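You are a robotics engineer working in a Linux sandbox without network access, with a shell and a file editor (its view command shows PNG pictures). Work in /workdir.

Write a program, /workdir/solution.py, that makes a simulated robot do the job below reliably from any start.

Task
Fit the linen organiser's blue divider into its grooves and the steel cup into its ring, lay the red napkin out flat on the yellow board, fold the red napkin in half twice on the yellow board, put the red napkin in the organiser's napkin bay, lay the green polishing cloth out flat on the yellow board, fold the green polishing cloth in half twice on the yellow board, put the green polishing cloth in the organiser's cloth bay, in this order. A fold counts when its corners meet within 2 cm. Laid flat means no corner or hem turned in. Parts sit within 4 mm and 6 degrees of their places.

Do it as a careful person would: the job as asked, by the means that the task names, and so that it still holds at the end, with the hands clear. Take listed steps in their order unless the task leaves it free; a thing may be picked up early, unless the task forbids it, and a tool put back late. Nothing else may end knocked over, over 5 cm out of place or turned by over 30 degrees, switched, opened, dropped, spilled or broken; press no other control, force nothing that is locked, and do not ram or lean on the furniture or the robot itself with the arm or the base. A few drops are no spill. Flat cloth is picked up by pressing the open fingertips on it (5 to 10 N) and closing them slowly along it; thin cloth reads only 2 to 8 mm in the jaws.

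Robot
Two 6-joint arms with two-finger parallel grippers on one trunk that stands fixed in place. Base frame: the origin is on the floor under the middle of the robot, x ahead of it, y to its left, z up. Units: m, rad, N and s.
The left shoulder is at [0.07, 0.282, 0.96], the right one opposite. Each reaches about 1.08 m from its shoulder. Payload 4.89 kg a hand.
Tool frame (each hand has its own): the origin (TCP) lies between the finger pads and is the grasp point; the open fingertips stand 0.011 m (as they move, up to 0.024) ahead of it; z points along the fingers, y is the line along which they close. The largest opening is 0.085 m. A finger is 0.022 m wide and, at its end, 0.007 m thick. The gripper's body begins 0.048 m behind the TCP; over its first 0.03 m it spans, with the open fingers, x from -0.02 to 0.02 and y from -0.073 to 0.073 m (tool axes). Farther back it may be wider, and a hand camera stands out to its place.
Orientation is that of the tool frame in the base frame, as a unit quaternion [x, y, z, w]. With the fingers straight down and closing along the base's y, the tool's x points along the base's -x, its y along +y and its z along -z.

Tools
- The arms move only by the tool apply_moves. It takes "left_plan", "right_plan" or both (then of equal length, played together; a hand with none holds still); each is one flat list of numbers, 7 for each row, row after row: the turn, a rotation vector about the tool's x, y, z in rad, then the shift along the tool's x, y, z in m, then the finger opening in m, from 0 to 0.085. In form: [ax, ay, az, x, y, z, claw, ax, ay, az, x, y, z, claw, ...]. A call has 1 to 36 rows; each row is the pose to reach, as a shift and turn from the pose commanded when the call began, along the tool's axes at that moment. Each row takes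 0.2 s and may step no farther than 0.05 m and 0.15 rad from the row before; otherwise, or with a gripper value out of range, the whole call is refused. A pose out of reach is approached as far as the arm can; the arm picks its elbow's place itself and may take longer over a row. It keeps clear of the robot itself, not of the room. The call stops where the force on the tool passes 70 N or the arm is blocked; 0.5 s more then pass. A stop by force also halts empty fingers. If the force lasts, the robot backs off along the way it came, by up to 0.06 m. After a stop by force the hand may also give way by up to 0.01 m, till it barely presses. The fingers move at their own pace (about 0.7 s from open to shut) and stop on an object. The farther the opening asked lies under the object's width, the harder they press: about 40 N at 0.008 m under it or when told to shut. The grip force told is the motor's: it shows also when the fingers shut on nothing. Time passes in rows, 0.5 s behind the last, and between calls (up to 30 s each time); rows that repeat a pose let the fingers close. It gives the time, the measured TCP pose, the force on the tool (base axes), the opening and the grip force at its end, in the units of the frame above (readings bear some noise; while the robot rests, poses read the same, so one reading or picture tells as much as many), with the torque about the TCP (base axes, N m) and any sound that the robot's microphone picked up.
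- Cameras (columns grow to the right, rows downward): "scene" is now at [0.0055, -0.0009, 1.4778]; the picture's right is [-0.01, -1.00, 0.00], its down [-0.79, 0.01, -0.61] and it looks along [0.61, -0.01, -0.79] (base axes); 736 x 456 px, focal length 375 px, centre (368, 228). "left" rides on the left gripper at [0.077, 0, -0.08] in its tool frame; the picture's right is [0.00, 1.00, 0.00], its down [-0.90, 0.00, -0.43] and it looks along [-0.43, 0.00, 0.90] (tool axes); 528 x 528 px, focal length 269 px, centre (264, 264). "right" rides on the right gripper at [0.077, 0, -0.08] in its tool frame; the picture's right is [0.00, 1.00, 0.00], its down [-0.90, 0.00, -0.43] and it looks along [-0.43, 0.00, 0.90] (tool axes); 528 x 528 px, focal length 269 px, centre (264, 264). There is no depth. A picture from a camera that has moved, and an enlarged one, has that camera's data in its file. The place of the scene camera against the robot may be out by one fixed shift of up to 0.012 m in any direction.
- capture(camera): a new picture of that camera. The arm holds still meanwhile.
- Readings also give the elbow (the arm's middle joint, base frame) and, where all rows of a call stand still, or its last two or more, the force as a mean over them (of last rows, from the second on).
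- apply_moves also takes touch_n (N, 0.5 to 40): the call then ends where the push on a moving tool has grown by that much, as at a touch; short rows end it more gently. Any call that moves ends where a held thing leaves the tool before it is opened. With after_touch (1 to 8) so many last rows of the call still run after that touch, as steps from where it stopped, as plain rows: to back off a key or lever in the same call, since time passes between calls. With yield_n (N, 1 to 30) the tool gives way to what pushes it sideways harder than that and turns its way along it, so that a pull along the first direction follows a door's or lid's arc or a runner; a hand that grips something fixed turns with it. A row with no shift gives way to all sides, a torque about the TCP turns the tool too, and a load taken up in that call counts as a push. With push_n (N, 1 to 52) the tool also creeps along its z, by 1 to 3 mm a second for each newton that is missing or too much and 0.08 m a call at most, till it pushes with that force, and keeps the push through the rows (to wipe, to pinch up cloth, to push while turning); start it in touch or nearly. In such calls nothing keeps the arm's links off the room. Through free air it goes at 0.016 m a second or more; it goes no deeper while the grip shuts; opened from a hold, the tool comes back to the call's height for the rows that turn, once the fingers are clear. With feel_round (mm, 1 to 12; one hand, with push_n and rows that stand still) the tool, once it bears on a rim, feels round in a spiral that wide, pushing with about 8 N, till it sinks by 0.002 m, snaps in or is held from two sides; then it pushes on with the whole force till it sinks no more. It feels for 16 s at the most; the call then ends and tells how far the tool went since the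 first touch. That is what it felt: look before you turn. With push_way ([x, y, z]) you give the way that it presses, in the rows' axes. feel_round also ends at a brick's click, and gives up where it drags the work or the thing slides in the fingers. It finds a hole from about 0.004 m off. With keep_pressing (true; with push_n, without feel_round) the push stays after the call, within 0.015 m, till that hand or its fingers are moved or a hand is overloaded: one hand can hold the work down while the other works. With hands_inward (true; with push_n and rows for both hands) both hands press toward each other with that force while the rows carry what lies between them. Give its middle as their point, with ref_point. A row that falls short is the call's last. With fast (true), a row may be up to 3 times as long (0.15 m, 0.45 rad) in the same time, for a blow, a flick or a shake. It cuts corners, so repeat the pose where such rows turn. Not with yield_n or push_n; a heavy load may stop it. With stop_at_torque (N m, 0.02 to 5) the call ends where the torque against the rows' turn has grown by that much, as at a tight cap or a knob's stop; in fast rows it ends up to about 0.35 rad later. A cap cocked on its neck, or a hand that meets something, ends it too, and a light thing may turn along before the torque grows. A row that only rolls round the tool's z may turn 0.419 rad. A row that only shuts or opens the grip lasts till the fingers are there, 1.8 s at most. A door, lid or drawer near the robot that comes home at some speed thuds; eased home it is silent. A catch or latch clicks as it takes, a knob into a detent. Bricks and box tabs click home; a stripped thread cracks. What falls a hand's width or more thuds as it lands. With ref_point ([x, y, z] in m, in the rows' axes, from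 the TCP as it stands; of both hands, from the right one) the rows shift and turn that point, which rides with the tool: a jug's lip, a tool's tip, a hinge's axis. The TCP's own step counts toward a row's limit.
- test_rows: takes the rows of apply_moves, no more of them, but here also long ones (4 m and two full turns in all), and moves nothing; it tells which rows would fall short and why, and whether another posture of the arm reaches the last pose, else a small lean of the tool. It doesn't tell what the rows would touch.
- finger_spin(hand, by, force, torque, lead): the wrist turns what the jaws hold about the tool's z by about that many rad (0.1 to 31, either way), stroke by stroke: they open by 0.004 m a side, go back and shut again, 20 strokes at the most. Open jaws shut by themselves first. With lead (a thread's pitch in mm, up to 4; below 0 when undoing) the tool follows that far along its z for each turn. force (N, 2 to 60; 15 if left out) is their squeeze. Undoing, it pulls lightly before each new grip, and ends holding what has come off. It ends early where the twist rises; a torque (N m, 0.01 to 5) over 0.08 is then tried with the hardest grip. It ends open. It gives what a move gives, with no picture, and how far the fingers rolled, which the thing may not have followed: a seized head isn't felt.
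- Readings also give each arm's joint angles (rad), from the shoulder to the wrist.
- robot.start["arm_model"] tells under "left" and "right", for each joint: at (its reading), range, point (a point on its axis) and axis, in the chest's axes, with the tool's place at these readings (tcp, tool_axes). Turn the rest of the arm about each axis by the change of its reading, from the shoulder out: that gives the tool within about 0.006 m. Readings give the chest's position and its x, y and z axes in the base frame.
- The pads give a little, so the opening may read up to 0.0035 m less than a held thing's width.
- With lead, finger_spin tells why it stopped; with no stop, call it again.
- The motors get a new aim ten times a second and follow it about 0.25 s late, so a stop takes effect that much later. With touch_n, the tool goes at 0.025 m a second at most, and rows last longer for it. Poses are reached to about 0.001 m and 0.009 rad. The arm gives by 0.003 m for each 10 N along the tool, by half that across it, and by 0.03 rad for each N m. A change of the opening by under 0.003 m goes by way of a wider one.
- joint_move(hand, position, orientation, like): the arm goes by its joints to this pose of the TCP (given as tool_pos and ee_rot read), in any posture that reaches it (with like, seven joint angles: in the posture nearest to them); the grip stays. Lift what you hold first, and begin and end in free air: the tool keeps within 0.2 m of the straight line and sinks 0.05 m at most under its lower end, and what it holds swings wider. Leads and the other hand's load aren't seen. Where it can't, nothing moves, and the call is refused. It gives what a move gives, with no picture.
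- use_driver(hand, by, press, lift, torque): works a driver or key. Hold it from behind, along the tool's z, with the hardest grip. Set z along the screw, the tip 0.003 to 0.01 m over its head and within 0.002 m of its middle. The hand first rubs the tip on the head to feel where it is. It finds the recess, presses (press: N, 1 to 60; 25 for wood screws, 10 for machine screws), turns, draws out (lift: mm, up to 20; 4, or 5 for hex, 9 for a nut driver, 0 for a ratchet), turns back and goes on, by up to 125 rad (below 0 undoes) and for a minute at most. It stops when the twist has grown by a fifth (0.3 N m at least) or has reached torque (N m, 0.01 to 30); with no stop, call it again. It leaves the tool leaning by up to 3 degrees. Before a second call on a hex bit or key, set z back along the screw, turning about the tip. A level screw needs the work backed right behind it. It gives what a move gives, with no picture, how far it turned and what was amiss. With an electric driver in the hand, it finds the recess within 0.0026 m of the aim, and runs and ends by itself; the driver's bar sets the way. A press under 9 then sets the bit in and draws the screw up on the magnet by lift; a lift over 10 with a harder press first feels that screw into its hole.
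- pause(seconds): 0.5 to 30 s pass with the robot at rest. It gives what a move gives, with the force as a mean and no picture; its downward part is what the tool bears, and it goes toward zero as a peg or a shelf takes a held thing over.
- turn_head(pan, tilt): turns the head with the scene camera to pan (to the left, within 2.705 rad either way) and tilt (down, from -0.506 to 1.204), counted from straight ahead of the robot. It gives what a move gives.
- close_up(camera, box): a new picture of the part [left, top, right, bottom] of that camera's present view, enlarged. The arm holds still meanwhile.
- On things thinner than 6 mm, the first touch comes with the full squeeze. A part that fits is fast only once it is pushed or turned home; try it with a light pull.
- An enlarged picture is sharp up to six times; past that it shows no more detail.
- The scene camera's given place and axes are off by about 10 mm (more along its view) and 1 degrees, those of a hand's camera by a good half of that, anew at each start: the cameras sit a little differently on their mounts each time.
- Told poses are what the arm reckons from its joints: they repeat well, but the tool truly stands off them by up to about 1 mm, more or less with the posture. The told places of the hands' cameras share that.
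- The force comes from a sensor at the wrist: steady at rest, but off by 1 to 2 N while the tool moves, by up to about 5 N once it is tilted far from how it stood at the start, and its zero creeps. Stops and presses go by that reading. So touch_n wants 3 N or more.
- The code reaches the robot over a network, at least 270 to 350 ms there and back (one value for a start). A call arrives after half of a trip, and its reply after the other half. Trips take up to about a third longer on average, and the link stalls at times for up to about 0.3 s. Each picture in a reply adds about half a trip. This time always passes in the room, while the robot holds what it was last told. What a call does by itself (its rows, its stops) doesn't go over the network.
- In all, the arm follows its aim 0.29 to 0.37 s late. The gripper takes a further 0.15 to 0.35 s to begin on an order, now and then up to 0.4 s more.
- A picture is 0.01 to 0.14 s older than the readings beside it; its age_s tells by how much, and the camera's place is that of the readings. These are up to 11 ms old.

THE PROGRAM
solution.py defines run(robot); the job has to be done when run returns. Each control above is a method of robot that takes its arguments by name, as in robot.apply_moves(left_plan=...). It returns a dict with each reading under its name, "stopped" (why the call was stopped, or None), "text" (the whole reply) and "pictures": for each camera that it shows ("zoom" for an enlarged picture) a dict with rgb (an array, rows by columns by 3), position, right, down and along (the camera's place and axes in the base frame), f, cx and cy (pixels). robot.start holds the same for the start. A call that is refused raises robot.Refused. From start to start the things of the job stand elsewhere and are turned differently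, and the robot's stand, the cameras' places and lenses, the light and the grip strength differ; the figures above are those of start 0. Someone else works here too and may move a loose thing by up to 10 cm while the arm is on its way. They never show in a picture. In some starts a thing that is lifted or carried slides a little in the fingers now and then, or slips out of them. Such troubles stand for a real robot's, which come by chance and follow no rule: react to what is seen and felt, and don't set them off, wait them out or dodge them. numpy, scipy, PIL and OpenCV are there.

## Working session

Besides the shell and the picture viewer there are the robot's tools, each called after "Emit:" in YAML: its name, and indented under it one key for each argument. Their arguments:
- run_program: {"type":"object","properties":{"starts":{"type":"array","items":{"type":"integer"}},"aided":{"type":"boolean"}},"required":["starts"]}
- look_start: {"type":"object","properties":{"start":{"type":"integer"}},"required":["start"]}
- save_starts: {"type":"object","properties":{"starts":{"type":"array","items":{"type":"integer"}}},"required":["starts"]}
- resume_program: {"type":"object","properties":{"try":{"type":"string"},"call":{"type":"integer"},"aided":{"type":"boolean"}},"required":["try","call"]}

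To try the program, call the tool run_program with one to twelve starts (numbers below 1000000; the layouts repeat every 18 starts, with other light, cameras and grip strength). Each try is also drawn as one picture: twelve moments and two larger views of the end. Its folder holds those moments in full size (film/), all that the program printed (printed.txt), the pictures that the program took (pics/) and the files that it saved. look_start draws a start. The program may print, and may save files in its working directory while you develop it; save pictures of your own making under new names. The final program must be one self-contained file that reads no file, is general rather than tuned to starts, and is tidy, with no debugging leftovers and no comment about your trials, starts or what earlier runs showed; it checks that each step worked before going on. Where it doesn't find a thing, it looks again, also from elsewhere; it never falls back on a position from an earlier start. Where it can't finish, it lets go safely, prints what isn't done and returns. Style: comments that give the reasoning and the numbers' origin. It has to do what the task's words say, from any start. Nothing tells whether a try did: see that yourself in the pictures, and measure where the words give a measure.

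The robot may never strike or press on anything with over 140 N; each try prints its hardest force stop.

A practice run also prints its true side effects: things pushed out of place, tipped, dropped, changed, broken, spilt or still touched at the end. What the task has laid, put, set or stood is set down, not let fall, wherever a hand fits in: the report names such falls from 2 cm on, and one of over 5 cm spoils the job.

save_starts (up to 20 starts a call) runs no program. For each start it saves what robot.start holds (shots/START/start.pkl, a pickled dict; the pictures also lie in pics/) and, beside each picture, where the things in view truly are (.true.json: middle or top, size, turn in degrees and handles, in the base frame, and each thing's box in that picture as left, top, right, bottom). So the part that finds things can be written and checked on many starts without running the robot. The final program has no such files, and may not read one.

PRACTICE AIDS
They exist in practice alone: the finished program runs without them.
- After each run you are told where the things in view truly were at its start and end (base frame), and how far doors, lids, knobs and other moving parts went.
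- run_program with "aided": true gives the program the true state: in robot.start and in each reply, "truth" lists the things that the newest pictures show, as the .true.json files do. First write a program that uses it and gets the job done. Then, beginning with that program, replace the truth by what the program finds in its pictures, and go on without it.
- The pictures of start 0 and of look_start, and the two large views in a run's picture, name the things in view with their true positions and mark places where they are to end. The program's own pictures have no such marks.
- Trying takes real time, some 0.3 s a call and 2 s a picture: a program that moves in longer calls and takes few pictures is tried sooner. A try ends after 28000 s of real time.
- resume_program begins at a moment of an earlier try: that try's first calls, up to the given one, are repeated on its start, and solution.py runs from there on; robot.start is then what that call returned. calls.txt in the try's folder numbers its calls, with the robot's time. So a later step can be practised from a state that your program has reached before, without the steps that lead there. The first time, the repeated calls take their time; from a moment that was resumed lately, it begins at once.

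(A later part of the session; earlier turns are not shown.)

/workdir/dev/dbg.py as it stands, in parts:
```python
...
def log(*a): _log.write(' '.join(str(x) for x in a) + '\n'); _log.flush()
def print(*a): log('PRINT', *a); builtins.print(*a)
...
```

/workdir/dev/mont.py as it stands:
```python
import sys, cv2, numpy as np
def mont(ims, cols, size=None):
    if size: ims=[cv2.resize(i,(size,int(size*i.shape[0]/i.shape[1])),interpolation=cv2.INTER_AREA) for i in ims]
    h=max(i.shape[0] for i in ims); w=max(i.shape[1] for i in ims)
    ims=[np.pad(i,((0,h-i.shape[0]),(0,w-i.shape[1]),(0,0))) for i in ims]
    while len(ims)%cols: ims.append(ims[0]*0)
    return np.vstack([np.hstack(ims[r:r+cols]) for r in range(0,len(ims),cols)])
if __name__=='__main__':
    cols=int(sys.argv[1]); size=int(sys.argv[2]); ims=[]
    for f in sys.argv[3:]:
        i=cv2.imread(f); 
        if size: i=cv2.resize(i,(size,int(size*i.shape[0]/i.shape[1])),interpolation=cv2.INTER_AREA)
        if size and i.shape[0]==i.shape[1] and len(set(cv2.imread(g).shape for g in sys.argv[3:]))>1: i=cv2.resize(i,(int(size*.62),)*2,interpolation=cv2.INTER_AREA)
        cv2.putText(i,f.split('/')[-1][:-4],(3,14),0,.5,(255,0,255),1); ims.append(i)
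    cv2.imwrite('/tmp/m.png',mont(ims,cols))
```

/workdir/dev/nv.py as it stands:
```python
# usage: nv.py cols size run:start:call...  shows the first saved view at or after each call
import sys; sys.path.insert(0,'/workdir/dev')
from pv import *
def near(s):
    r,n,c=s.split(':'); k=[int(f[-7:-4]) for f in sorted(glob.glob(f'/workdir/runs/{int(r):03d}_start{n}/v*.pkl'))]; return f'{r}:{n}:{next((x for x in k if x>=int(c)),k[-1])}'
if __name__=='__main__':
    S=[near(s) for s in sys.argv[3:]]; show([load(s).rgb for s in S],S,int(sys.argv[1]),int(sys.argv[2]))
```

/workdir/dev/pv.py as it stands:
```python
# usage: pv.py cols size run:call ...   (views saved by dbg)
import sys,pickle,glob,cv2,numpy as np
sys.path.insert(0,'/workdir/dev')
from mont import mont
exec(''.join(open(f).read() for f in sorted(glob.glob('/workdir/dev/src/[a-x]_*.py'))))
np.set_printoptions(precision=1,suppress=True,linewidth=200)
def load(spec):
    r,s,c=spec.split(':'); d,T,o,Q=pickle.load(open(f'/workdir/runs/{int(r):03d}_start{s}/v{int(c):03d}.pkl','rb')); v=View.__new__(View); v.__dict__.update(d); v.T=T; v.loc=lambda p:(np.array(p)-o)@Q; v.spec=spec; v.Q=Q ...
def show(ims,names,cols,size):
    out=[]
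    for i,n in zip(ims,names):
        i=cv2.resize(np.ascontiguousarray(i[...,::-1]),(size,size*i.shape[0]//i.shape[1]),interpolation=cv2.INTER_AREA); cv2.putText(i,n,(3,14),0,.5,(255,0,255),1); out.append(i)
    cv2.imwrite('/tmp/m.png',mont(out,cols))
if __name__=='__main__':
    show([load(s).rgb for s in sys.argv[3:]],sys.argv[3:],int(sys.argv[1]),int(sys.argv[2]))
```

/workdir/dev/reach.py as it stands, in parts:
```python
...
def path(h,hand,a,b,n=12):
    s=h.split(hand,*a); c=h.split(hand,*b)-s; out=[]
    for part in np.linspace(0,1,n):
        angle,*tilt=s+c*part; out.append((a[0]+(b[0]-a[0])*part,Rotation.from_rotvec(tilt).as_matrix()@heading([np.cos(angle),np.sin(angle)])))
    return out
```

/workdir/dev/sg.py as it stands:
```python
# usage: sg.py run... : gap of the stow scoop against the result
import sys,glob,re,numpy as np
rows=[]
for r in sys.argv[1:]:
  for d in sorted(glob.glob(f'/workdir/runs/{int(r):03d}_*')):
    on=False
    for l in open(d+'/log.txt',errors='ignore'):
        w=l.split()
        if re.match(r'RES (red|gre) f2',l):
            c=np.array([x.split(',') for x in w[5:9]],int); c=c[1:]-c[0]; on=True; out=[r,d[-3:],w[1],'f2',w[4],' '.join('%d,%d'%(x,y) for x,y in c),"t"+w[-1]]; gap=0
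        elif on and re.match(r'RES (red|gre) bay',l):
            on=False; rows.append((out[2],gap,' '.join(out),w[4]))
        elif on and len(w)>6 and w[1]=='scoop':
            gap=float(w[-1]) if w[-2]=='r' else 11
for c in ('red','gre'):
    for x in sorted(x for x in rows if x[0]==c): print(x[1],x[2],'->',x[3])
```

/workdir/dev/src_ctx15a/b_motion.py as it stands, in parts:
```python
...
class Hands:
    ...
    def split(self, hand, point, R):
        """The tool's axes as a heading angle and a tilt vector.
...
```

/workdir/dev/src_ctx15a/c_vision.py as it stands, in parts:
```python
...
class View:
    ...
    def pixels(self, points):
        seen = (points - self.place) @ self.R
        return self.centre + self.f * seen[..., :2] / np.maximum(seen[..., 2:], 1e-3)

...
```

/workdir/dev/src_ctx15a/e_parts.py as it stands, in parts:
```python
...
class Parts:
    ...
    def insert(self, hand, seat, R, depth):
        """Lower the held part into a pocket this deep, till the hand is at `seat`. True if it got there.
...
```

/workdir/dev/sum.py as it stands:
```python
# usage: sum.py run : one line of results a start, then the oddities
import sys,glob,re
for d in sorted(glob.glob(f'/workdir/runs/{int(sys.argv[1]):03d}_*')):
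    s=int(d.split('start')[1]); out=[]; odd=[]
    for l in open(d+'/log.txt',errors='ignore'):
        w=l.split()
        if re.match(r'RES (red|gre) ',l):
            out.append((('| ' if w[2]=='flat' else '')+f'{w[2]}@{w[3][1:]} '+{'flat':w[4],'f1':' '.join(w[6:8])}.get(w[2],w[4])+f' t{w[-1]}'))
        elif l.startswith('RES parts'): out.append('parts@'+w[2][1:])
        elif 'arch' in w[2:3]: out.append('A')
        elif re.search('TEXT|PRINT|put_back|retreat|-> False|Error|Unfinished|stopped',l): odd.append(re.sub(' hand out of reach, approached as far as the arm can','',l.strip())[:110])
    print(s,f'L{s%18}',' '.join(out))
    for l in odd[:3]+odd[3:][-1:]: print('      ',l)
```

```bash
cd /workdir/dev; python3 sum.py 91; python3 sg.py 91; cat ../runs/091_start223/log.txt | cut -c1-180
```

```text
206 L8 parts@125 | flat@162 248 t3 f1@189 1,-4 1,2 t14 f2@208 11 t24 bay@232 14 t23 | flat@256 251 t7 f1@283 -2,-4 -5,-5 t15 f2@302 14 t24 bay@331 33 t26
211 L13 parts@127 | flat@160 246 t5 f1@187 -1,-1 -3,-4 t15 f2@206 13 t38 bay@270 13 t23 | flat@295 254 t8 f1@322 -1,-1 -6,4 t16 f2@341 9 t34 bay@370 9 t28
       565 c232 retreat red -> None
       613 c252 retreat red -> None
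215 L17 parts@104 | flat@137 248 t4 f1@164 1,-1 -1,6 t16 f2@183 13 t43 bay@207 16 t30 | flat@237 260 t6 f1@264 0,-3 -2,2 t16 f2@283 13 t27 bay@312 8 t27
220 L4 parts@127 | flat@153 248 t3 f1@180 1,-3 -1,2 t16 f2@199 12 t28 bay@223 11 t25 | flat@248 254 t7 f1@275 1,-7 -4,2 t16 f2@294 13 t25 bay@323 8 t24
221 L5 parts@107 | flat@140 244 t10 f1@167 -4,1 -1,1 t16 f2@186 16 t36 bay@210 16 t31 | flat@241 256 t8 f1@268 1,-4 -2,5 t16 f2@287 12 t26 bay@316 10 t24
       c39 TEXT left: row 12 (row 12: joint 3 at its end (1 is at the shoulder); short by 0.009 m and 0.0 rad)
222 L6 parts@108 | flat@141 247 t8 f1@168 0,-1 -1,3 t16 f2@187 10 t28 bay@211 10 t25 | flat@242 255 t8 f1@269 1,-7 -4,-1 t17 f2@288 10 t25 bay@317 23 t40
223 L7 
       c38 TEXT left: row 11 (row 11: joint 3 at its end (1 is at the shoulder); short by 0.01 m and 0.0 rad)
       c103 TEXT stopped in row 17 (right hand): the held thing left the tool; the commanded pose is now the measured
       PRINT Stopped: the cup would not go into its ring. Not done: fit the cup, lay out the red cloth, fold the red 
224 L8 parts@158 | flat@195 247 t5 f1@222 -2,-2 0,0 t15 f2@241 11 t32 bay@285 12 t26 | flat@315 255 t9 f1@342 -1,-1 -4,1 t17 f2@361 11 t30 bay@390 16 t30
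       147 c59 insert left [209.9,36.9,29.4] 0.03 -> False
       159 c64 put_back left [-37.4,211.2,30.4] 0.06 -> None
       686 c267 retreat red -> None
225 L9 parts@128 | flat@161 248 t5 f1@188 -1,0 -4,1 t16 f2@207 9 t35 bay@231 10 t31 | flat@255 256 t4 f1@282 -5,1 -8,-2 t16 f2@301 11 t25 bay@330 9 t24
226 L10 parts@126 | flat@159 248 t4 f1@186 -1,-2 -4,4 t15 f2@205 9 t34 bay@229 12 t33 | flat@254 255 t6 f1@281 -4,0 -6,2 t16 f2@300 12 t45 bay@329 10 t34
       c10 TEXT right: row 4 (row 4: joint 3 at its end (1 is at the shoulder); short by 0.007 m and 0.0 rad)
227 L11 parts@126 | flat@152 248 t3 f1@179 0,-1 -1,1 t16 f2@198 5 t33 bay@222 16 t34 | flat@247 252 t10 f1@274 -1,-4 -5,-5 t17 f2@293 9 t24 bay@322 13 t22
228 L12 parts@127 | flat@160 243 t8 f1@187 -2,-1 1,1 t15 f2@206 12 t30 bay@230 11 t29 | flat@254 260 t1 f1@281 -2,-4 -3,-1 t15 f2@300 10 t24 bay@329 7 t24
2.8 91 227 red f2 5 4,-1 2,-2 2,-1 t33 -> 16
2.9 91 226 red f2 9 9,3 5,3 2,-1 t34 -> 12
3.0 91 206 red f2 11 8,7 8,3 4,-2 t24 -> 14
3.2 91 211 red f2 13 5,8 7,7 1,-4 t38 -> 13
3.2 91 215 red f2 13 13,1 6,0 1,-1 t43 -> 16
3.3 91 222 red f2 10 7,7 6,2 3,0 t28 -> 10
3.4 91 228 red f2 12 4,10 6,5 2,-2 t30 -> 11
3.5 91 224 red f2 11 5,10 5,7 2,-1 t32 -> 12
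3.7 91 220 red f2 12 11,7 8,2 5,-1 t28 -> 11
4.0 91 225 red f2 9 9,0 6,-2 1,-2 t35 -> 10
4.4 91 221 red f2 16 12,8 10,3 2,-3 t36 -> 16
3.4 91 206 gre f2 14 6,9 10,7 4,-5 t24 -> 33
3.8 91 215 gre f2 13 11,7 9,3 4,-1 t27 -> 8
4.0 91 211 gre f2 9 9,1 5,1 2,-2 t34 -> 9
4.0 91 225 gre f2 11 7,1 8,-1 1,-8 t25 -> 9
4.0 91 226 gre f2 12 9,2 8,2 0,-4 t45 -> 10
4.3 91 224 gre f2 11 10,2 9,-1 2,-2 t30 -> 16
4.4 91 221 gre f2 12 9,8 6,4 5,0 t26 -> 10
4.4 91 222 gre f2 10 7,8 6,6 7,2 t25 -> 23
4.6 91 228 gre f2 10 6,7 6,4 4,-3 t24 -> 7
4.8 91 220 gre f2 13 10,7 8,5 6,0 t25 -> 8
4.8 91 227 gre f2 9 0,-4 6,-5 6,-3 t24 -> 13
RES edge -0.1767 [-0.6,1.0,0.0]
     c38 TEXT left hand out of reach, approached as far as the arm can: row 11 (row 11: joint 3 at its end (1 is at the shoulder); short by 0.01 m and 0.0 rad)
 145 c60 insert right [259.8,36.9,28.9] 0.03 -> True
 150 c64 divider_seated right -> True
     TRUE divider [260.1,36.7,29.0] yaw -0.1 tilt 0
 210 c86 free_cup [-119.0,193.0,0.0] -> None
     c103 TEXT stopped in row 17 (right hand): the held thing left the tool; the commanded pose is now the measured one
 292 c120 raise_cup [122.0,92.0,0.0] [866.0,-500.0,-0.0] False -> None
 326 c134 raise_cup [122.0,92.0,0.0] [866.0,-500.0,-0.0] False -> None
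 360 c148 raise_cup [122.0,92.0,0.0] [866.0,-500.0,-0.0] False -> None
 394 c162 raise_cup [122.0,92.0,0.0] [866.0,-500.0,-0.0] False -> None
 428 c176 raise_cup [122.0,92.0,0.0] [866.0,-500.0,-0.0] False -> None
 463 c190 raise_cup [122.0,92.0,0.0] [866.0,-500.0,-0.0] False -> None
 497 c204 raise_cup [122.0,92.0,0.0] [866.0,-500.0,-0.0] False -> None
 531 c218 raise_cup [122.0,92.0,0.0] [866.0,-500.0,-0.0] False -> None
PRINT Stopped: the cup would not go into its ring. Not done: fit the cup, lay out the red cloth, fold the red cloth, fold again the red cloth, put away the red cloth, lay out the g
```

View /workdir/runs/091_start223/film.png

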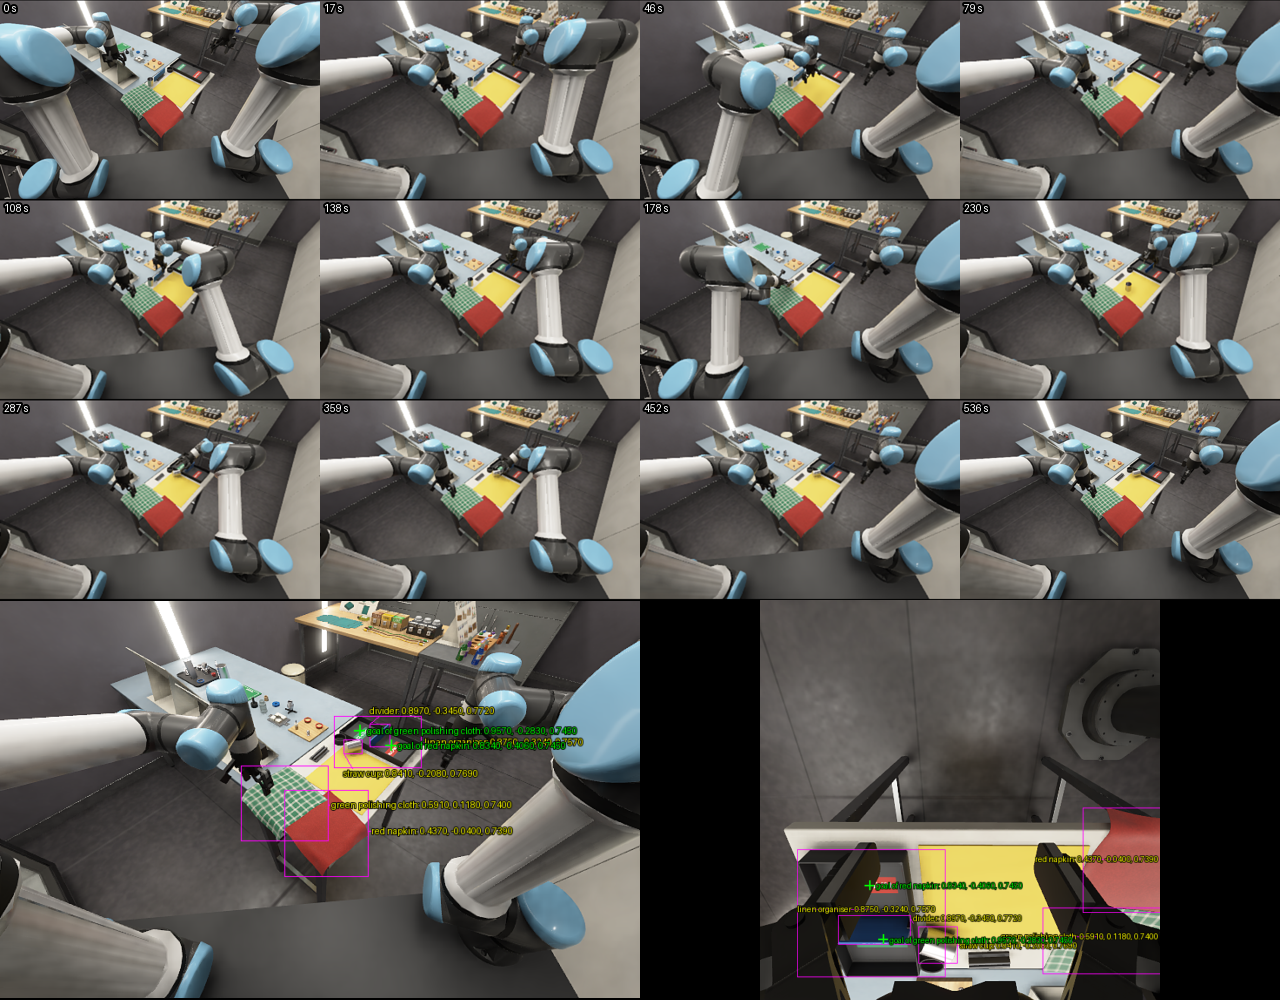

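```bash
cd /workdir/dev; ls ../runs/091_start223/v1[0-3]*; python3 nv.py 3 500 91:223:112 91:223:114 91:223:116 91:206:331 91:222:317 91:224:390; sed -n 114,122p ../runs/091_start223/calls.txt | cut -c1-200; for s in 206 222; do grep -A12 "RES gre f2" ../runs/091_start$s/log.txt | cut -c1-150; done
```

```text
../runs/091_start223/v109.pkl
../runs/091_start223/v111.pkl
../runs/091_start223/v113.pkl
../runs/091_start223/v115.pkl
../runs/091_start223/v123.pkl
../runs/091_start223/v125.pkl
../runs/091_start223/v127.pkl
../runs/091_start223/v129.pkl
../runs/091_start223/v137.pkl
../runs/091_start223/v139.pkl
114 274.6 s apply_moves
115 274.9 s capture
116 281.5 s apply_moves
117 286.7 s apply_moves
118 288.1 s apply_moves
119 290.5 s apply_moves
120 291.9 s apply_moves
121 296.8 s apply_moves
122 299.8 s apply_moves
RES gre f2 c302 14 -5,-3 1,6 5,4 -1,-8 top 24
  c312 slide 18,-77,2 23,-69,3 28,-71,5 21,-82,0 top 17
     seen 11,-205 152,-210 163,-73 25,-69
  c318 slide 8,-70,2 14,-61,3 18,-64,5 11,-75,0 top 17
     seen 8,-200 148,-196 152,-59 13,-63
  c324 scoop 21,-71,2 23,-68,3 17,-79,5 24,-76,0 top 26 r 3.4
LAY gre - scoop c324 13 -4,5 -1,8 -7,-3 end 105
  c325 carry 25,-143,60 22,-136,65 20,-134,77 43,-152,59 top 198 r 3.0
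LAY gre 0 wall c327 34 -18,6 -28,3 -33,-8 end 87
RES gre bay c331 33 1,5 -8,3 -12,-7 19,-1 top 26
RES gre f2 c288 10 -5,-4 2,4 1,2 2,-2 top 25
  c298 slide 19,-76,2 25,-70,3 25,-71,5 26,-76,1 top 19
     seen 0,-207 154,-209 163,-70 25,-69
  c304 slide 17,-68,2 22,-61,3 22,-62,5 23,-67,1 top 18
     seen -1,-200 153,-199 160,-60 22,-60
  c310 scoop 18,-71,2 23,-67,3 22,-73,5 25,-71,1 top 26 r 4.4
LAY gre - scoop c310 7 -7,0 -2,4 -4,-2 end 107
  c311 carry 21,-130,67 26,-120,67 22,-120,75 42,-128,62 top 198 r 4.1
LAY gre 0 wall c313 24 -22,-1 -20,1 -24,-5 end 91
RES gre bay c317 23 -5,1 -3,2 -7,-5 15,2 top 40
```

View /tmp/m.png

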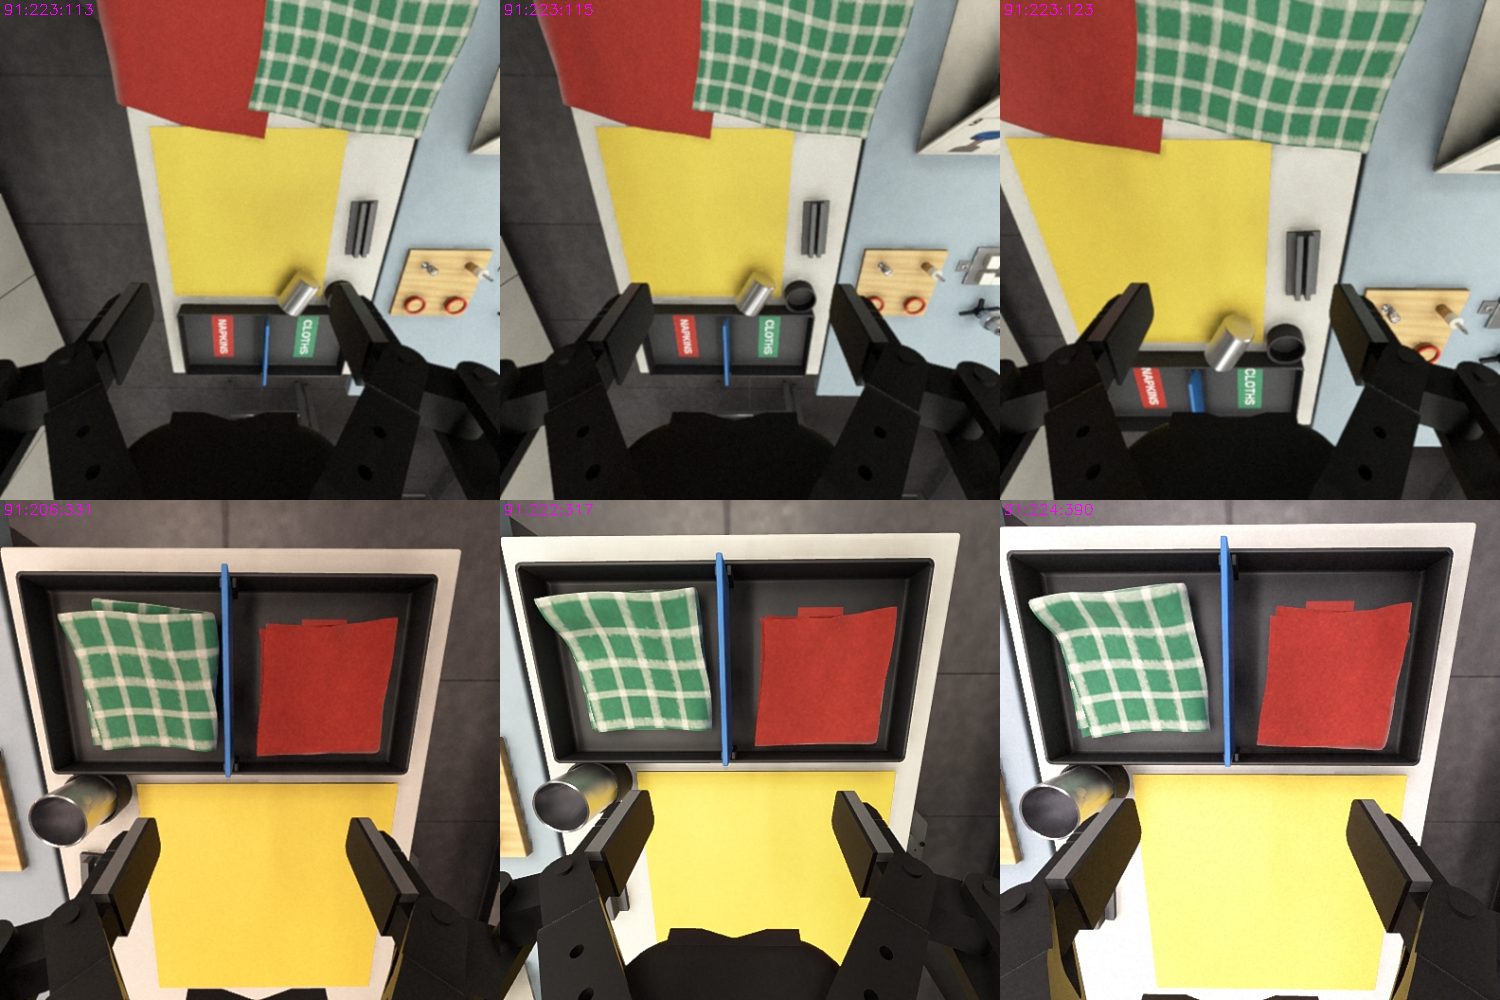

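```bash
cd /workdir/dev; cat > bias.py <<'EOF'
import sys,glob,re,numpy as np,itertools
np.set_printoptions(precision=1,suppress=True,linewidth=200)
col=sys.argv[1]; F=[];B=[];N=[]
for r in sys.argv[2:]:
  for d in sorted(glob.glob(f'/workdir/runs/{int(r):03d}_*')):
    f=None
    for l in open(d+'/log.txt',errors='ignore'):
        w=l.split()
        if l.startswith(f'RES {col} f2'): f=np.array([x.split(',') for x in w[5:9]],float); gap=0
        elif f is not None and len(w)>6 and w[1]=='scoop': gap=float(w[-1]) if w[-2]=='r' else 11
        elif l.startswith(f'RES {col} bay') and f is not None:
            b=np.array([x.split(',') for x in w[5:9]],float)
            if col=='red': b=b@np.array([[0,1],[-1,0]])
            if gap<5.8: F.append(f-f[3]);B.append(b-b[3]);N.append(d[-12:])
            f=None
F,B=np.array(F),np.array(B)
for n,f,b in zip(N,F,B): print(n,f[:3].ravel(),b[:3].ravel(),(b-f)[:3].ravel())
print('mean',F.mean(0)[:3].ravel(),B.mean(0)[:3].ravel()); print('sd',F.std(0)[:3].ravel(),B.std(0)[:3].ravel())
sp=lambda X: np.linalg.norm(X[:,:,None]-X[:,None],axis=3).max((1,2))
res=[]
for a,s,t in itertools.product(range(-2,10,1),range(-6,8),range(-6,4)):
    D=np.array([[a,0],[a+s,t],[s,t],[0,0]])
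    x,y=sp(F+D),sp(B+D); soft=lambda z:(1/(1+np.exp(-(z-19.5)/1.5))).mean()
    res.append((round(soft(x)+soft(y),3),a,s,t,x.mean().round(1),x.max().round(1),y.mean().round(1),np.sort(y)[-4:].round(0)))
for x in sorted(res,key=lambda x:x[0])[:6]+[x for x in res if x[1:4]==(0,0,0)]: print(*x)
EOF
python3 bias.py gre 85 90 91; python3 bias.py red 85 90 91 | tail -9
```

```text
085_start176 [-7.  0.  3.  3.  0.  1.] [-11.   7.  -9.   5. -13.   1.] [ -4.   7. -12.   2. -13.   0.]
085_start182 [-5.  1.  3.  4.  1.  2.] [-12.   7. -10.   6. -14.  -1.] [ -7.   6. -13.   2. -15.  -3.]
085_start184 [-9.  0.  0.  7. -3.  4.] [-21.   5. -17.   5. -22.  -2.] [-12.   5. -17.  -2. -19.  -6.]
085_start185 [-1.  7.  3.  7.  6.  7.] [-8. 12. -5. 10. -7.  2.] [ -7.   5.  -8.   3. -13.  -5.]
085_start186 [-5.  2.  5.  2.  3.  0.] [-9.  4.  2.  4. -2. -3.] [-4.  2. -3.  2. -5. -3.]
085_start187 [-7.  2.  1.  2. -2.  0.] [-13.   5.  -8.   3. -14.  -3.] [ -6.   3.  -9.   1. -12.  -3.]
085_start191 [-1.  5.  4. 11.  5.  8.] [-19.   3. -17.   5. -19.   0.] [-18.  -2. -21.  -6. -24.  -8.]
085_start192 [-1.  3.  6.  4.  4.  1.] [-7.  2. -1.  3. -4. -4.] [-6. -1. -7. -1. -8. -5.]
085_start199 [-4.  2.  5.  6.  3.  4.] [-14.   3.  -7.   3. -11.  -1.] [-10.   1. -12.  -3. -14.  -5.]
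090_start180 [-2.  1.  9.  7.  5.  5.] [-7.  1.  4.  4. -1. -1.] [-5.  0. -5. -3. -6. -6.]
090_start188 [-1.  5.  5.  5.  8.  5.] [-5.  7.  2.  7.  0. -1.] [-4.  2. -3.  2. -8. -6.]
090_start200 [-3.  3.  7.  1.  4.  1.] [-7.  3.  3.  2. -4. -5.] [-4.  0. -4.  1. -8. -6.]
090_start202 [-5. -1.  4.  4.  2.  2.] [-5.  1.  2.  2. -1. -3.] [ 0.  2. -2. -2. -3. -5.]
090_start205 [-4.  0.  9.  6.  3.  5.] [ -5.   2.   2.   4. -12.  -6.] [ -1.   2.  -7.  -2. -15. -11.]
090_start208 [-1.  5.  3.  7.  6.  7.] [-11.   3.  -2.   5.  -2.   0.] [-10.  -2.  -5.  -2.  -8.  -7.]
090_start211 [-6.  1.  0.  9. -1.  6.] [-12.   1.  -6.   4. -10.  -1.] [-6.  0. -6. -5. -9. -7.]
090_start214 [-7.  1. -2.  0.  0. -2.] [-8.  3.  3.  5.  2. -4.] [-1.  2.  5.  5.  2. -2.]
090_start216 [-4.  3.  4.  2.  3. -1.] [-6.  3.  4.  5.  2. -3.] [-2.  0.  0.  3. -1. -2.]
090_start217 [-6. -1.  6.  5.  0.  0.] [ -7.   2.   2.   3. -12.  -9.] [ -1.   3.  -4.  -2. -12.  -9.]
091_start206 [-4.  5.  2. 14.  6. 12.] [-18.   6. -27.   4. -31.  -6.] [-14.   1. -29. -10. -37. -18.]
091_start211 [-2.  2.  7.  3.  3.  3.] [-5.  3.  3.  3. -5. -2.] [-3.  1. -4.  0. -8. -5.]
091_start215 [-4.  1.  7.  8.  5.  4.] [-5.  3.  2.  5. -1.  0.] [-1.  2. -5. -3. -6. -4.]
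091_start220 [-6.  0.  4.  7.  2.  5.] [-7.  3.  1.  5. -2.  1.] [-1.  3. -3. -2. -4. -4.]
091_start221 [-5.  0.  4.  8.  1.  4.] [-9.  4. -2.  7. -5.  1.] [-4.  4. -6. -1. -6. -3.]
091_start222 [-7. -2.  0.  6. -1.  4.] [-20.  -1. -18.   0. -22.  -7.] [-13.   1. -18.  -6. -21. -11.]
091_start224 [-2.  2.  8.  4.  7.  1.] [-5.  2.  5.  3. -5. -9.] [ -3.   0.  -3.  -1. -12. -10.]
091_start225 [-1.  8.  6.  9.  7.  7.] [-7.  6.  0.  7. -2. -1.] [-6. -2. -6. -2. -9. -8.]
091_start226 [0. 4. 9. 6. 8. 6.] [-4.  4.  6.  4.  1. -1.] [-4.  0. -3. -2. -7. -7.]
091_start227 [-6.  3. -6. -1.  0. -2.] [-7.  4. -1.  4. -1. -7.] [-1.  1.  5.  5. -1. -5.]
091_start228 [-4.  3.  2. 10.  2.  7.] [-6.  4. -1.  7. -2.  1.] [-2.  1. -3. -3. -4. -6.]
mean [-4.   2.2  3.9  5.5  2.9  3.5] [-9.3  3.7 -3.   4.5 -7.3 -2.5]
sd [2.3 2.3 3.4 3.3 3.  3.2] [4.8 2.4 7.9 1.9 8.1 3. ]
0.137 0 1 -1 10.9 14.9 13.5 [19. 22. 22. 31.]
0.137 1 1 -1 10.9 14.9 13.2 [19. 21. 22. 31.]
0.137 1 2 -1 11.8 15.8 13.5 [19. 21. 22. 30.]
0.138 0 0 -1 10.1 13.9 13.2 [19. 22. 23. 32.]
0.138 0 0 0 10.4 14.3 13.1 [19. 22. 23. 32.]
0.138 0 1 -2 10.6 14.6 13.7 [19. 22. 23. 31.]
0.138 0 0 0 10.4 14.3 13.1 [19. 22. 23. 32.]
mean [-2.   1.9  5.2  5.5  3.3  2.9] [-2.5  8.9  4.8 10.5 -0.2  4.4]
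sd [1.4 1.4 3.1 3.5 2.1 3.5] [3.1 5.2 4.5 6.  4.5 6.3]
0.038 -2 -5 -3 6.6 11.7 11.5 [14. 14. 14. 40.]
0.038 -2 -4 -3 6.7 12.1 11.4 [13. 13. 14. 40.]
0.038 -2 -4 -2 6.9 11.2 11.4 [13. 13. 15. 41.]
0.038 -1 -5 -3 6.3 11.4 11.4 [14. 14. 14. 40.]
0.038 -1 -4 -3 6.5 11.7 11.3 [13. 14. 14. 39.]
0.038 -1 -4 -2 6.6 10.8 11.3 [13. 13. 15. 40.]
0.06 0 0 0 9.4 14.9 13.0 [15. 16. 18. 41.]
```

```bash
cd /workdir/dev; cat > sw.py <<'EOF'
import sys,glob,re,numpy as np
np.set_printoptions(precision=2,suppress=True,linewidth=200)
col=sys.argv[1]; R=[]
P=lambda w:np.array([x.split(',') for x in w],float)
for r in sys.argv[2:]:
  for d in sorted(glob.glob(f'/workdir/runs/{int(r):03d}_*')):
    on=False
    for l in open(d+'/log.txt',errors='ignore'):
        w=l.split()
        if l.startswith(f'RES {col} f2'): on=True; top=int(w[-1]); ns=0
        elif on and w[0]=='seen': seen=P(w[1:5])
        elif on and w[1]=='slide': sl=P(w[2:6]); t1=int(w[7]); ns+=1
        elif on and w[1]=='scoop': sc=P(w[2:6]); gap=float(w[-1]) if w[-2]=='r' else 11; t2=int(w[7])
        elif on and w[1]=='carry':
            c=P(w[2:6]); on=False; grip=seen[:2,0].mean()
            sw=(c[3]-c[:3].mean(0))-(sc[3]-sc[:3].mean(0))
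            R.append((sw[0],d[-12:],sw.round(),'gap',gap,'tops',top,t1,t2,'n',ns,'lever',round(grip-sl[:,0].mean()),'seen',seen[0].astype(int),seen[1].astype(int),'c3 v',sl[3,1],sc[3,1],'c2 v',sl[2,1],sc[2,1],'c3 u',sl[3,0],sc[3,0]))
for x in sorted(R,key=lambda x:x[0]): print(*x[1:])
EOF
python3 sw.py gre 85 90 91
```

```text
085_start184 [ 3. -7. -2.] gap 4.4 tops 26 22 24 n 2 lever 55 seen [  -3 -199] [ 150 -198] c3 v -67.0 -68.0 c2 v -63.0 -71.0 c3 u 21.0 22.0
091_start227 [  5. -14.  -4.] gap 4.8 tops 24 19 20 n 2 lever 64 seen [   0 -195] [ 153 -197] c3 v -67.0 -71.0 c2 v -70.0 -79.0 c3 u 16.0 16.0
085_start199 [ 6. -4. -3.] gap 4.0 tops 27 23 27 n 2 lever 56 seen [   0 -200] [ 152 -200] c3 v -69.0 -74.0 c2 v -66.0 -76.0 c3 u 19.0 18.0
090_start215 [ 7. -3. -1.] gap 7.3 tops 43 35 41 n 2 lever 49 seen [   0 -200] [ 150 -199] c3 v -72.0 -75.0 c2 v -65.0 -76.0 c3 u 26.0 26.0
091_start221 [ 7. -6. -4.] gap 4.4 tops 26 21 24 n 2 lever 56 seen [  -2 -199] [ 150 -197] c3 v -67.0 -68.0 c2 v -64.0 -70.0 c3 u 18.0 19.0
090_start180 [ 7. -6. -4.] gap 3.7 tops 28 24 31 n 2 lever 56 seen [   1 -200] [ 152 -199] c3 v -68.0 -73.0 c2 v -65.0 -75.0 c3 u 18.0 17.0
090_start205 [ 7. -6. -5.] gap 4.0 tops 34 29 30 n 2 lever 53 seen [   1 -202] [ 150 -201] c3 v -71.0 -76.0 c2 v -67.0 -77.0 c3 u 21.0 19.0
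085_start187 [ 8. -9. -7.] gap 4.0 tops 25 22 27 n 2 lever 55 seen [  -1 -198] [ 151 -200] c3 v -66.0 -71.0 c2 v -68.0 -76.0 c3 u 22.0 20.0
090_start217 [ 9. -7. -8.] gap 3.8 tops 34 31 35 n 2 lever 52 seen [  -4 -201] [ 154 -201] c3 v -67.0 -73.0 c2 v -67.0 -77.0 c3 u 22.0 20.0
090_start188 [ 11. -14.  -2.] gap 4.4 tops 30 31 35 n 2 lever 54 seen [  -2 -198] [ 150 -198] c3 v -65.0 -66.0 c2 v -62.0 -69.0 c3 u 18.0 17.0
090_start211 [11.  0. -5.] gap 4.8 tops 26 20 24 n 2 lever 59 seen [   0 -203] [ 154 -200] c3 v -73.0 -77.0 c2 v -67.0 -78.0 c3 u 20.0 20.0
085_start186 [ 11. -16.  -7.] gap 3.8 tops 24 20 24 n 2 lever 58 seen [   0 -200] [ 153 -199] c3 v -65.0 -67.0 c2 v -66.0 -72.0 c3 u 18.0 18.0
085_start176 [ 12. -12.  -6.] gap 4.5 tops 26 23 27 n 2 lever 54 seen [   1 -199] [ 153 -199] c3 v -65.0 -65.0 c2 v -63.0 -69.0 c3 u 23.0 24.0
091_start224 [ 13. -22.  -7.] gap 4.3 tops 30 31 34 n 2 lever 53 seen [  -1 -200] [ 152 -198] c3 v -65.0 -67.0 c2 v -65.0 -72.0 c3 u 19.0 19.0
085_start191 [13.  5. -4.] gap 4.4 tops 26 25 29 n 2 lever 58 seen [   0 -201] [ 152 -200] c3 v -74.0 -80.0 c2 v -66.0 -79.0 c3 u 16.0 16.0
090_start200 [ 14. -17.  -7.] gap 4.8 tops 29 26 31 n 2 lever 57 seen [  -1 -192] [ 151 -200] c3 v -67.0 -72.0 c2 v -68.0 -77.0 c3 u 16.0 15.0
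085_start182 [ 14. -16.  -6.] gap 4.0 tops 26 20 24 n 2 lever 60 seen [   6 -198] [ 144 -199] c3 v -66.0 -67.0 c2 v -63.0 -71.0 c3 u 16.0 17.0
091_start222 [15. -4. -5.] gap 4.4 tops 25 18 26 n 2 lever 55 seen [  -1 -200] [ 153 -199] c3 v -67.0 -71.0 c2 v -62.0 -73.0 c3 u 23.0 25.0
091_start225 [15. -7. -3.] gap 4.0 tops 25 27 33 n 2 lever 58 seen [   0 -201] [ 154 -200] c3 v -69.0 -72.0 c2 v -63.0 -71.0 c3 u 16.0 16.0
090_start206 [ 15. -12.  -5.] gap 6.8 tops 41 24 28 n 2 lever 43 seen [  -4 -197] [ 141 -201] c3 v -74.0 -76.0 c2 v -64.0 -77.0 c3 u 23.0 23.0
091_start211 [ 16. -16.  -4.] gap 4.0 tops 34 28 33 n 2 lever 54 seen [  -2 -200] [ 148 -201] c3 v -68.0 -71.0 c2 v -65.0 -74.0 c3 u 17.0 17.0
090_start214 [ 16.  -9. -10.] gap 3.2 tops 24 19 23 n 2 lever 64 seen [   0 -198] [ 153 -200] c3 v -71.0 -71.0 c2 v -74.0 -74.0 c3 u 14.0 14.0
091_start206 [ 17. -11.  -5.] gap 3.4 tops 24 17 26 n 2 lever 65 seen [   8 -200] [ 148 -196] c3 v -75.0 -76.0 c2 v -64.0 -79.0 c3 u 11.0 24.0
091_start226 [ 18. -20.  -5.] gap 4.0 tops 45 33 33 n 2 lever 44 seen [   0 -200] [ 147 -204] c3 v -68.0 -72.0 c2 v -65.0 -73.0 c3 u 24.0 24.0
090_start208 [19. -9. -3.] gap 4.7 tops 26 24 29 n 2 lever 55 seen [  -2 -199] [ 152 -200] c3 v -68.0 -70.0 c2 v -62.0 -70.0 c3 u 18.0 18.0
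085_start185 [ 19. -11.  -2.] gap 3.9 tops 25 22 29 n 2 lever 54 seen [  -3 -200] [ 151 -200] c3 v -67.0 -69.0 c2 v -62.0 -69.0 c3 u 18.0 18.0
085_start192 [ 19. -17.  -8.] gap 3.6 tops 28 26 32 n 2 lever 56 seen [   1 -200] [ 153 -199] c3 v -67.0 -71.0 c2 v -67.0 -75.0 c3 u 20.0 20.0
090_start202 [ 20. -17. -10.] gap 4.4 tops 26 22 25 n 2 lever 54 seen [  -1 -199] [ 152 -199] c3 v -64.0 -68.0 c2 v -63.0 -72.0 c3 u 22.0 22.0
091_start228 [ 22. -12.  -4.] gap 4.6 tops 24 21 26 n 2 lever 56 seen [  -2 -199] [ 151 -198] c3 v -68.0 -69.0 c2 v -63.0 -70.0 c3 u 18.0 19.0
090_start216 [ 23. -21.  -9.] gap 3.5 tops 25 20 22 n 2 lever 57 seen [  -1 -194] [ 153 -200] c3 v -65.0 -70.0 c2 v -67.0 -75.0 c3 u 19.0 19.0
091_start215 [ 25. -22.  -8.] gap 3.8 tops 27 23 29 n 2 lever 57 seen [  -1 -201] [ 152 -199] c3 v -69.0 -73.0 c2 v -65.0 -75.0 c3 u 17.0 16.0
091_start220 [ 28. -18.  -8.] gap 4.8 tops 25 21 23 n 2 lever 58 seen [   0 -200] [ 154 -198] c3 v -67.0 -70.0 c2 v -63.0 -72.0 c3 u 19.0 20.0
```

```bash
cd /workdir/dev; for r in 086 087 088 089; do grep -h "VARIANT\|LAY\|RES\|scoop\|carry" ../runs/${r}_*/log.txt | cut -c1-140; done; cat x12.py; ls ../runs/088_start184 | head
```

```text
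VARIANT green,3,far=.105,off=0
  c24 scoop 16,-69,3 22,-67,5 19,-74,6 24,-70,2 top 23 r 4.4
LAY gre - scoop c24 8 -8,1 -1,3 -4,-4 end 110
  c25 carry 18,-122,66 26,-119,67 20,-117,75 28,-125,65 top 194 r 4.0
LAY gre 0 wall c27 9 -7,6 0,8 -5,4 end 97
RES gre bay c31 9 -4,2 2,3 -1,-2 3,-3 top 25
VARIANT green,3,far=.105,off=-.012
  c24 scoop 13,-70,3 19,-68,5 17,-73,6 22,-70,2 top 23 r 4.0
LAY gre - scoop c24 9 -8,0 -3,3 -5,-2 end 108
  c25 carry 18,-131,68 22,-123,69 21,-119,76 39,-142,63 top 193 r 3.6
LAY gre 0 wall c27 14 -13,5 -7,7 -10,4 end 93
RES gre bay c31 15 -6,1 0,3 -2,1 8,-5 top 38
VARIANT green,3,far=.085,off=-.012
  c24 scoop 11,-75,3 17,-71,5 15,-75,6 19,-75,2 top 22 r 4.4
LAY gre - scoop c24 8 -8,-1 -2,4 -4,-1 end 104
  c25 carry 17,-131,68 21,-122,70 18,-119,77 40,-144,64 top 193 r 3.6
LAY gre 0 wall c27 18 -18,2 -14,6 -17,3 end 89
RES gre bay c31 18 -5,-1 -2,3 -5,0 12,-3 top 28
VARIANT green,3,far=.105,off=-.022
  c24 scoop 10,-76,3 17,-71,5 15,-76,6 18,-75,2 top 22 r 4.4
LAY gre - scoop c24 8 -8,-1 -1,4 -4,-1 end 104
  c25 carry 14,-137,68 21,-126,69 17,-123,78 23,-140,68 top 193 r 4.0
LAY gre 0 wall c27 12 -11,3 -4,6 -6,3 end 90
RES gre bay c31 12 -6,-1 2,3 -1,1 5,-3 top 38
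def run(robot):
    hands, eyes, cl = setup(robot)
    VERB.append(1)
    try:
        colour, first, *a = next_variant().split(',')
        Cloths.P.update({k: float(v) for k, v in (x.split('=') for x in a)})
        cloth_steps(cl, colour, int(first))
    except Exception: log(traceback.format_exc()[-400:])
calls.txt
film
film.png
log.txt
pics
printed.txt
solution.py
v002.pkl
v004.pkl
v006.pkl
```

```bash
cd /workdir/runs; for d in 07[7-9]_* 08[0-5]_* 09*_*; do awk -v d=$d '/RES parts/{exit} /left the tool|raise_cup|put_back|-> False/{s=s" | "$0} END{if(s) print d, s}' $d/log.txt | sed 's/the held thing left the tool; the commanded pose is now the measured one/LEFT/g; s/TEXT stopped in//g; s/  */ /g' | cut -c1-260; done; ls -d 07[7-9]_* 08[0-5]_* 09*_* | wc -l
```

```text
077_start190 | c70 row 18 (left hand): LEFT
077_start195 | c48 row 1 (right hand): LEFT | c90 row 17 (left hand): LEFT
077_start197 | 152 c62 insert left [249.5,36.8,29.4] 0.03 -> False | 164 c67 put_back left [0.2,198.8,30.4] 0.06 -> None
078_start190 | c5 row 4 (left hand): LEFT | 0.060 stopped in row 4 (left hand): LEFT hand [-82.1,205.0,55.2] cup [-106.7,203.6,21.2] 90 gap 0.0 F [ 1.5 -1.1 -0.1] rest ('[10.6,202.0,6.2]', [0.1, 0.044, 0.02])
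081_start191 | 133 c54 insert right [259.1,36.9,29.4] 0.03 -> False | 145 c59 put_back right [4.5,194.0,30.4] 0.06 -> None
082_start186 | 132 c54 insert left [250.1,37.0,28.7] 0.03 -> False | 144 c59 put_back left [-1.7,200.8,29.7] 0.06 -> None
082_start190 | c71 row 12 (left hand): LEFT | c96 row 28 (left hand): LEFT | 254 c99 raise_cup [-134.0,204.0,0.0] [-991.4,130.5,0.0] True -> None | 288 c113 raise_cup [-14.0,78.0,0.0] [-707.1,707.1,0.0] False -> None | c131 row 7 (left hand): LEFT
082_start191 | c48 row 1 (right hand): LEFT | c91 row 12 (left hand): LEFT | c109 row 17 (left hand): LEFT | 280 c114 raise_cup [-134.0,222.0,0.0] [-991.4,130.5,0.0] True -> None | c130 row 23 (left hand): LEFT | 336 c133 raise_cup [-134.0,222.0,0.0] [-1000.0,
082_start199 | c96 row 12 (left hand): LEFT | c135 row 13 (left hand): LEFT
083_start178 | 130 c53 put_back right [3.2,201.9,30.1] 0.06 -> None
084_start178 | c83 row 13 (left hand): LEFT | 244 c100 raise_cup [-38.0,74.0,0.0] [-991.4,-130.5,-0.0] False -> None
084_start199 | c103 row 12 (left hand): LEFT | 291 c121 raise_cup [-86.0,38.0,0.0] [-866.0,-500.0,-0.0] True -> None
085_start184 | 240 c98 raise_cup [-42.0,178.0,0.0] [-1000.0,-0.0,-0.0] False -> None
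085_start191 | c48 row 1 (right hand): LEFT
090_start202 | c82 row 13 (left hand): LEFT | 255 c99 raise_cup [-38.0,62.0,0.0] [-991.4,-130.5,-0.0] False -> None
090_start205 | c106 row 11 (right hand): LEFT
090_start211 | c107 row 7 (left hand): LEFT
090_start216 | c103 row 8 (right hand): LEFT
091_start223 | c103 row 17 (right hand): LEFT | 292 c120 raise_cup [122.0,92.0,0.0] [866.0,-500.0,-0.0] False -> None | 326 c134 raise_cup [122.0,92.0,0.0] [866.0,-500.0,-0.0] False -> None | 360 c148 raise_cup [122.0,92.0,0.0] [866.0,-500.0,-0.0] False -> Non
091_start224 | 147 c59 insert left [209.9,36.9,29.4] 0.03 -> False | 159 c64 put_back left [-37.4,211.2,30.4] 0.06 -> None
89
```

```bash
cd /workdir/dev; cat pv.py | head -30; python3 - <<'EOF'
import sys; sys.path.insert(0,'.')
from pv import *
v=load('91:223:123'); print(v.T['straw cup'])
ims=[];S=[]
for s in ('91:223:123','91:223:125','91:223:127','91:223:129','90:202:89','90:202:91','84:199:112','84:199:114'):
    try:
        from nv import near
        s=near(s); v=load(s); t=v.T['straw cup']; p=v.pixels(v.loc(t['centre'])[None])[0].astype(int)
        im=np.pad(v.rgb,((60,60),(60,60),(0,0)))[p[1]:p[1]+120,p[0]:p[0]+120]; ims.append(cv2.resize(im,None,fx=3,fy=3,interpolation=cv2.INTER_CUBIC)); S.append(s); print(s,t.get('tilt'),t.get('up'),t.get('yaw'))
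    except Exception as e: print(s,e)
show(ims,S,4,360)
EOF
```

```text
# usage: pv.py cols size run:call ...   (views saved by dbg)
import sys,pickle,glob,cv2,numpy as np
sys.path.insert(0,'/workdir/dev')
from mont import mont
exec(''.join(open(f).read() for f in sorted(glob.glob('/workdir/dev/src/[a-x]_*.py'))))
np.set_printoptions(precision=1,suppress=True,linewidth=200)
def load(spec):
    r,s,c=spec.split(':'); d,T,o,Q=pickle.load(open(f'/workdir/runs/{int(r):03d}_start{s}/v{int(c):03d}.pkl','rb')); v=View.__new__(View); v.__dict__.update(d); v.T=T; v.loc=lambda p:(np.array(p)-o)@Q; v.spec=spec; v.Q=Q; return v
def show(ims,names,cols,size):
    out=[]
    for i,n in zip(ims,names):
        i=cv2.resize(np.ascontiguousarray(i[...,::-1]),(size,size*i.shape[0]//i.shape[1]),interpolation=cv2.INTER_AREA); cv2.putText(i,n,(3,14),0,.5,(255,0,255),1); out.append(i)
    cv2.imwrite('/tmp/m.png',mont(out,cols))
if __name__=='__main__':
    show([load(s).rgb for s in sys.argv[3:]],sys.argv[3:],int(sys.argv[1]),int(sys.argv[2]))
{'name': 'straw cup', 'centre': [0.841, -0.208, 0.769], 'size': [0.05, 0.05, 0.07], 'yaw': -159.0, 'tilt': 90, 'foot_top_z': [0.739, 0.798]}
91:223:123 90 None -159.0
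91:223:125 90 None -159.0
91:223:127 90 None -159.0
91:223:129 90 None -159.0
90:202:89 90 None 52.0
90:202:101 0 None -70.0
84:199:124 0 None -20.0
84:199:124 0 None -20.0
```

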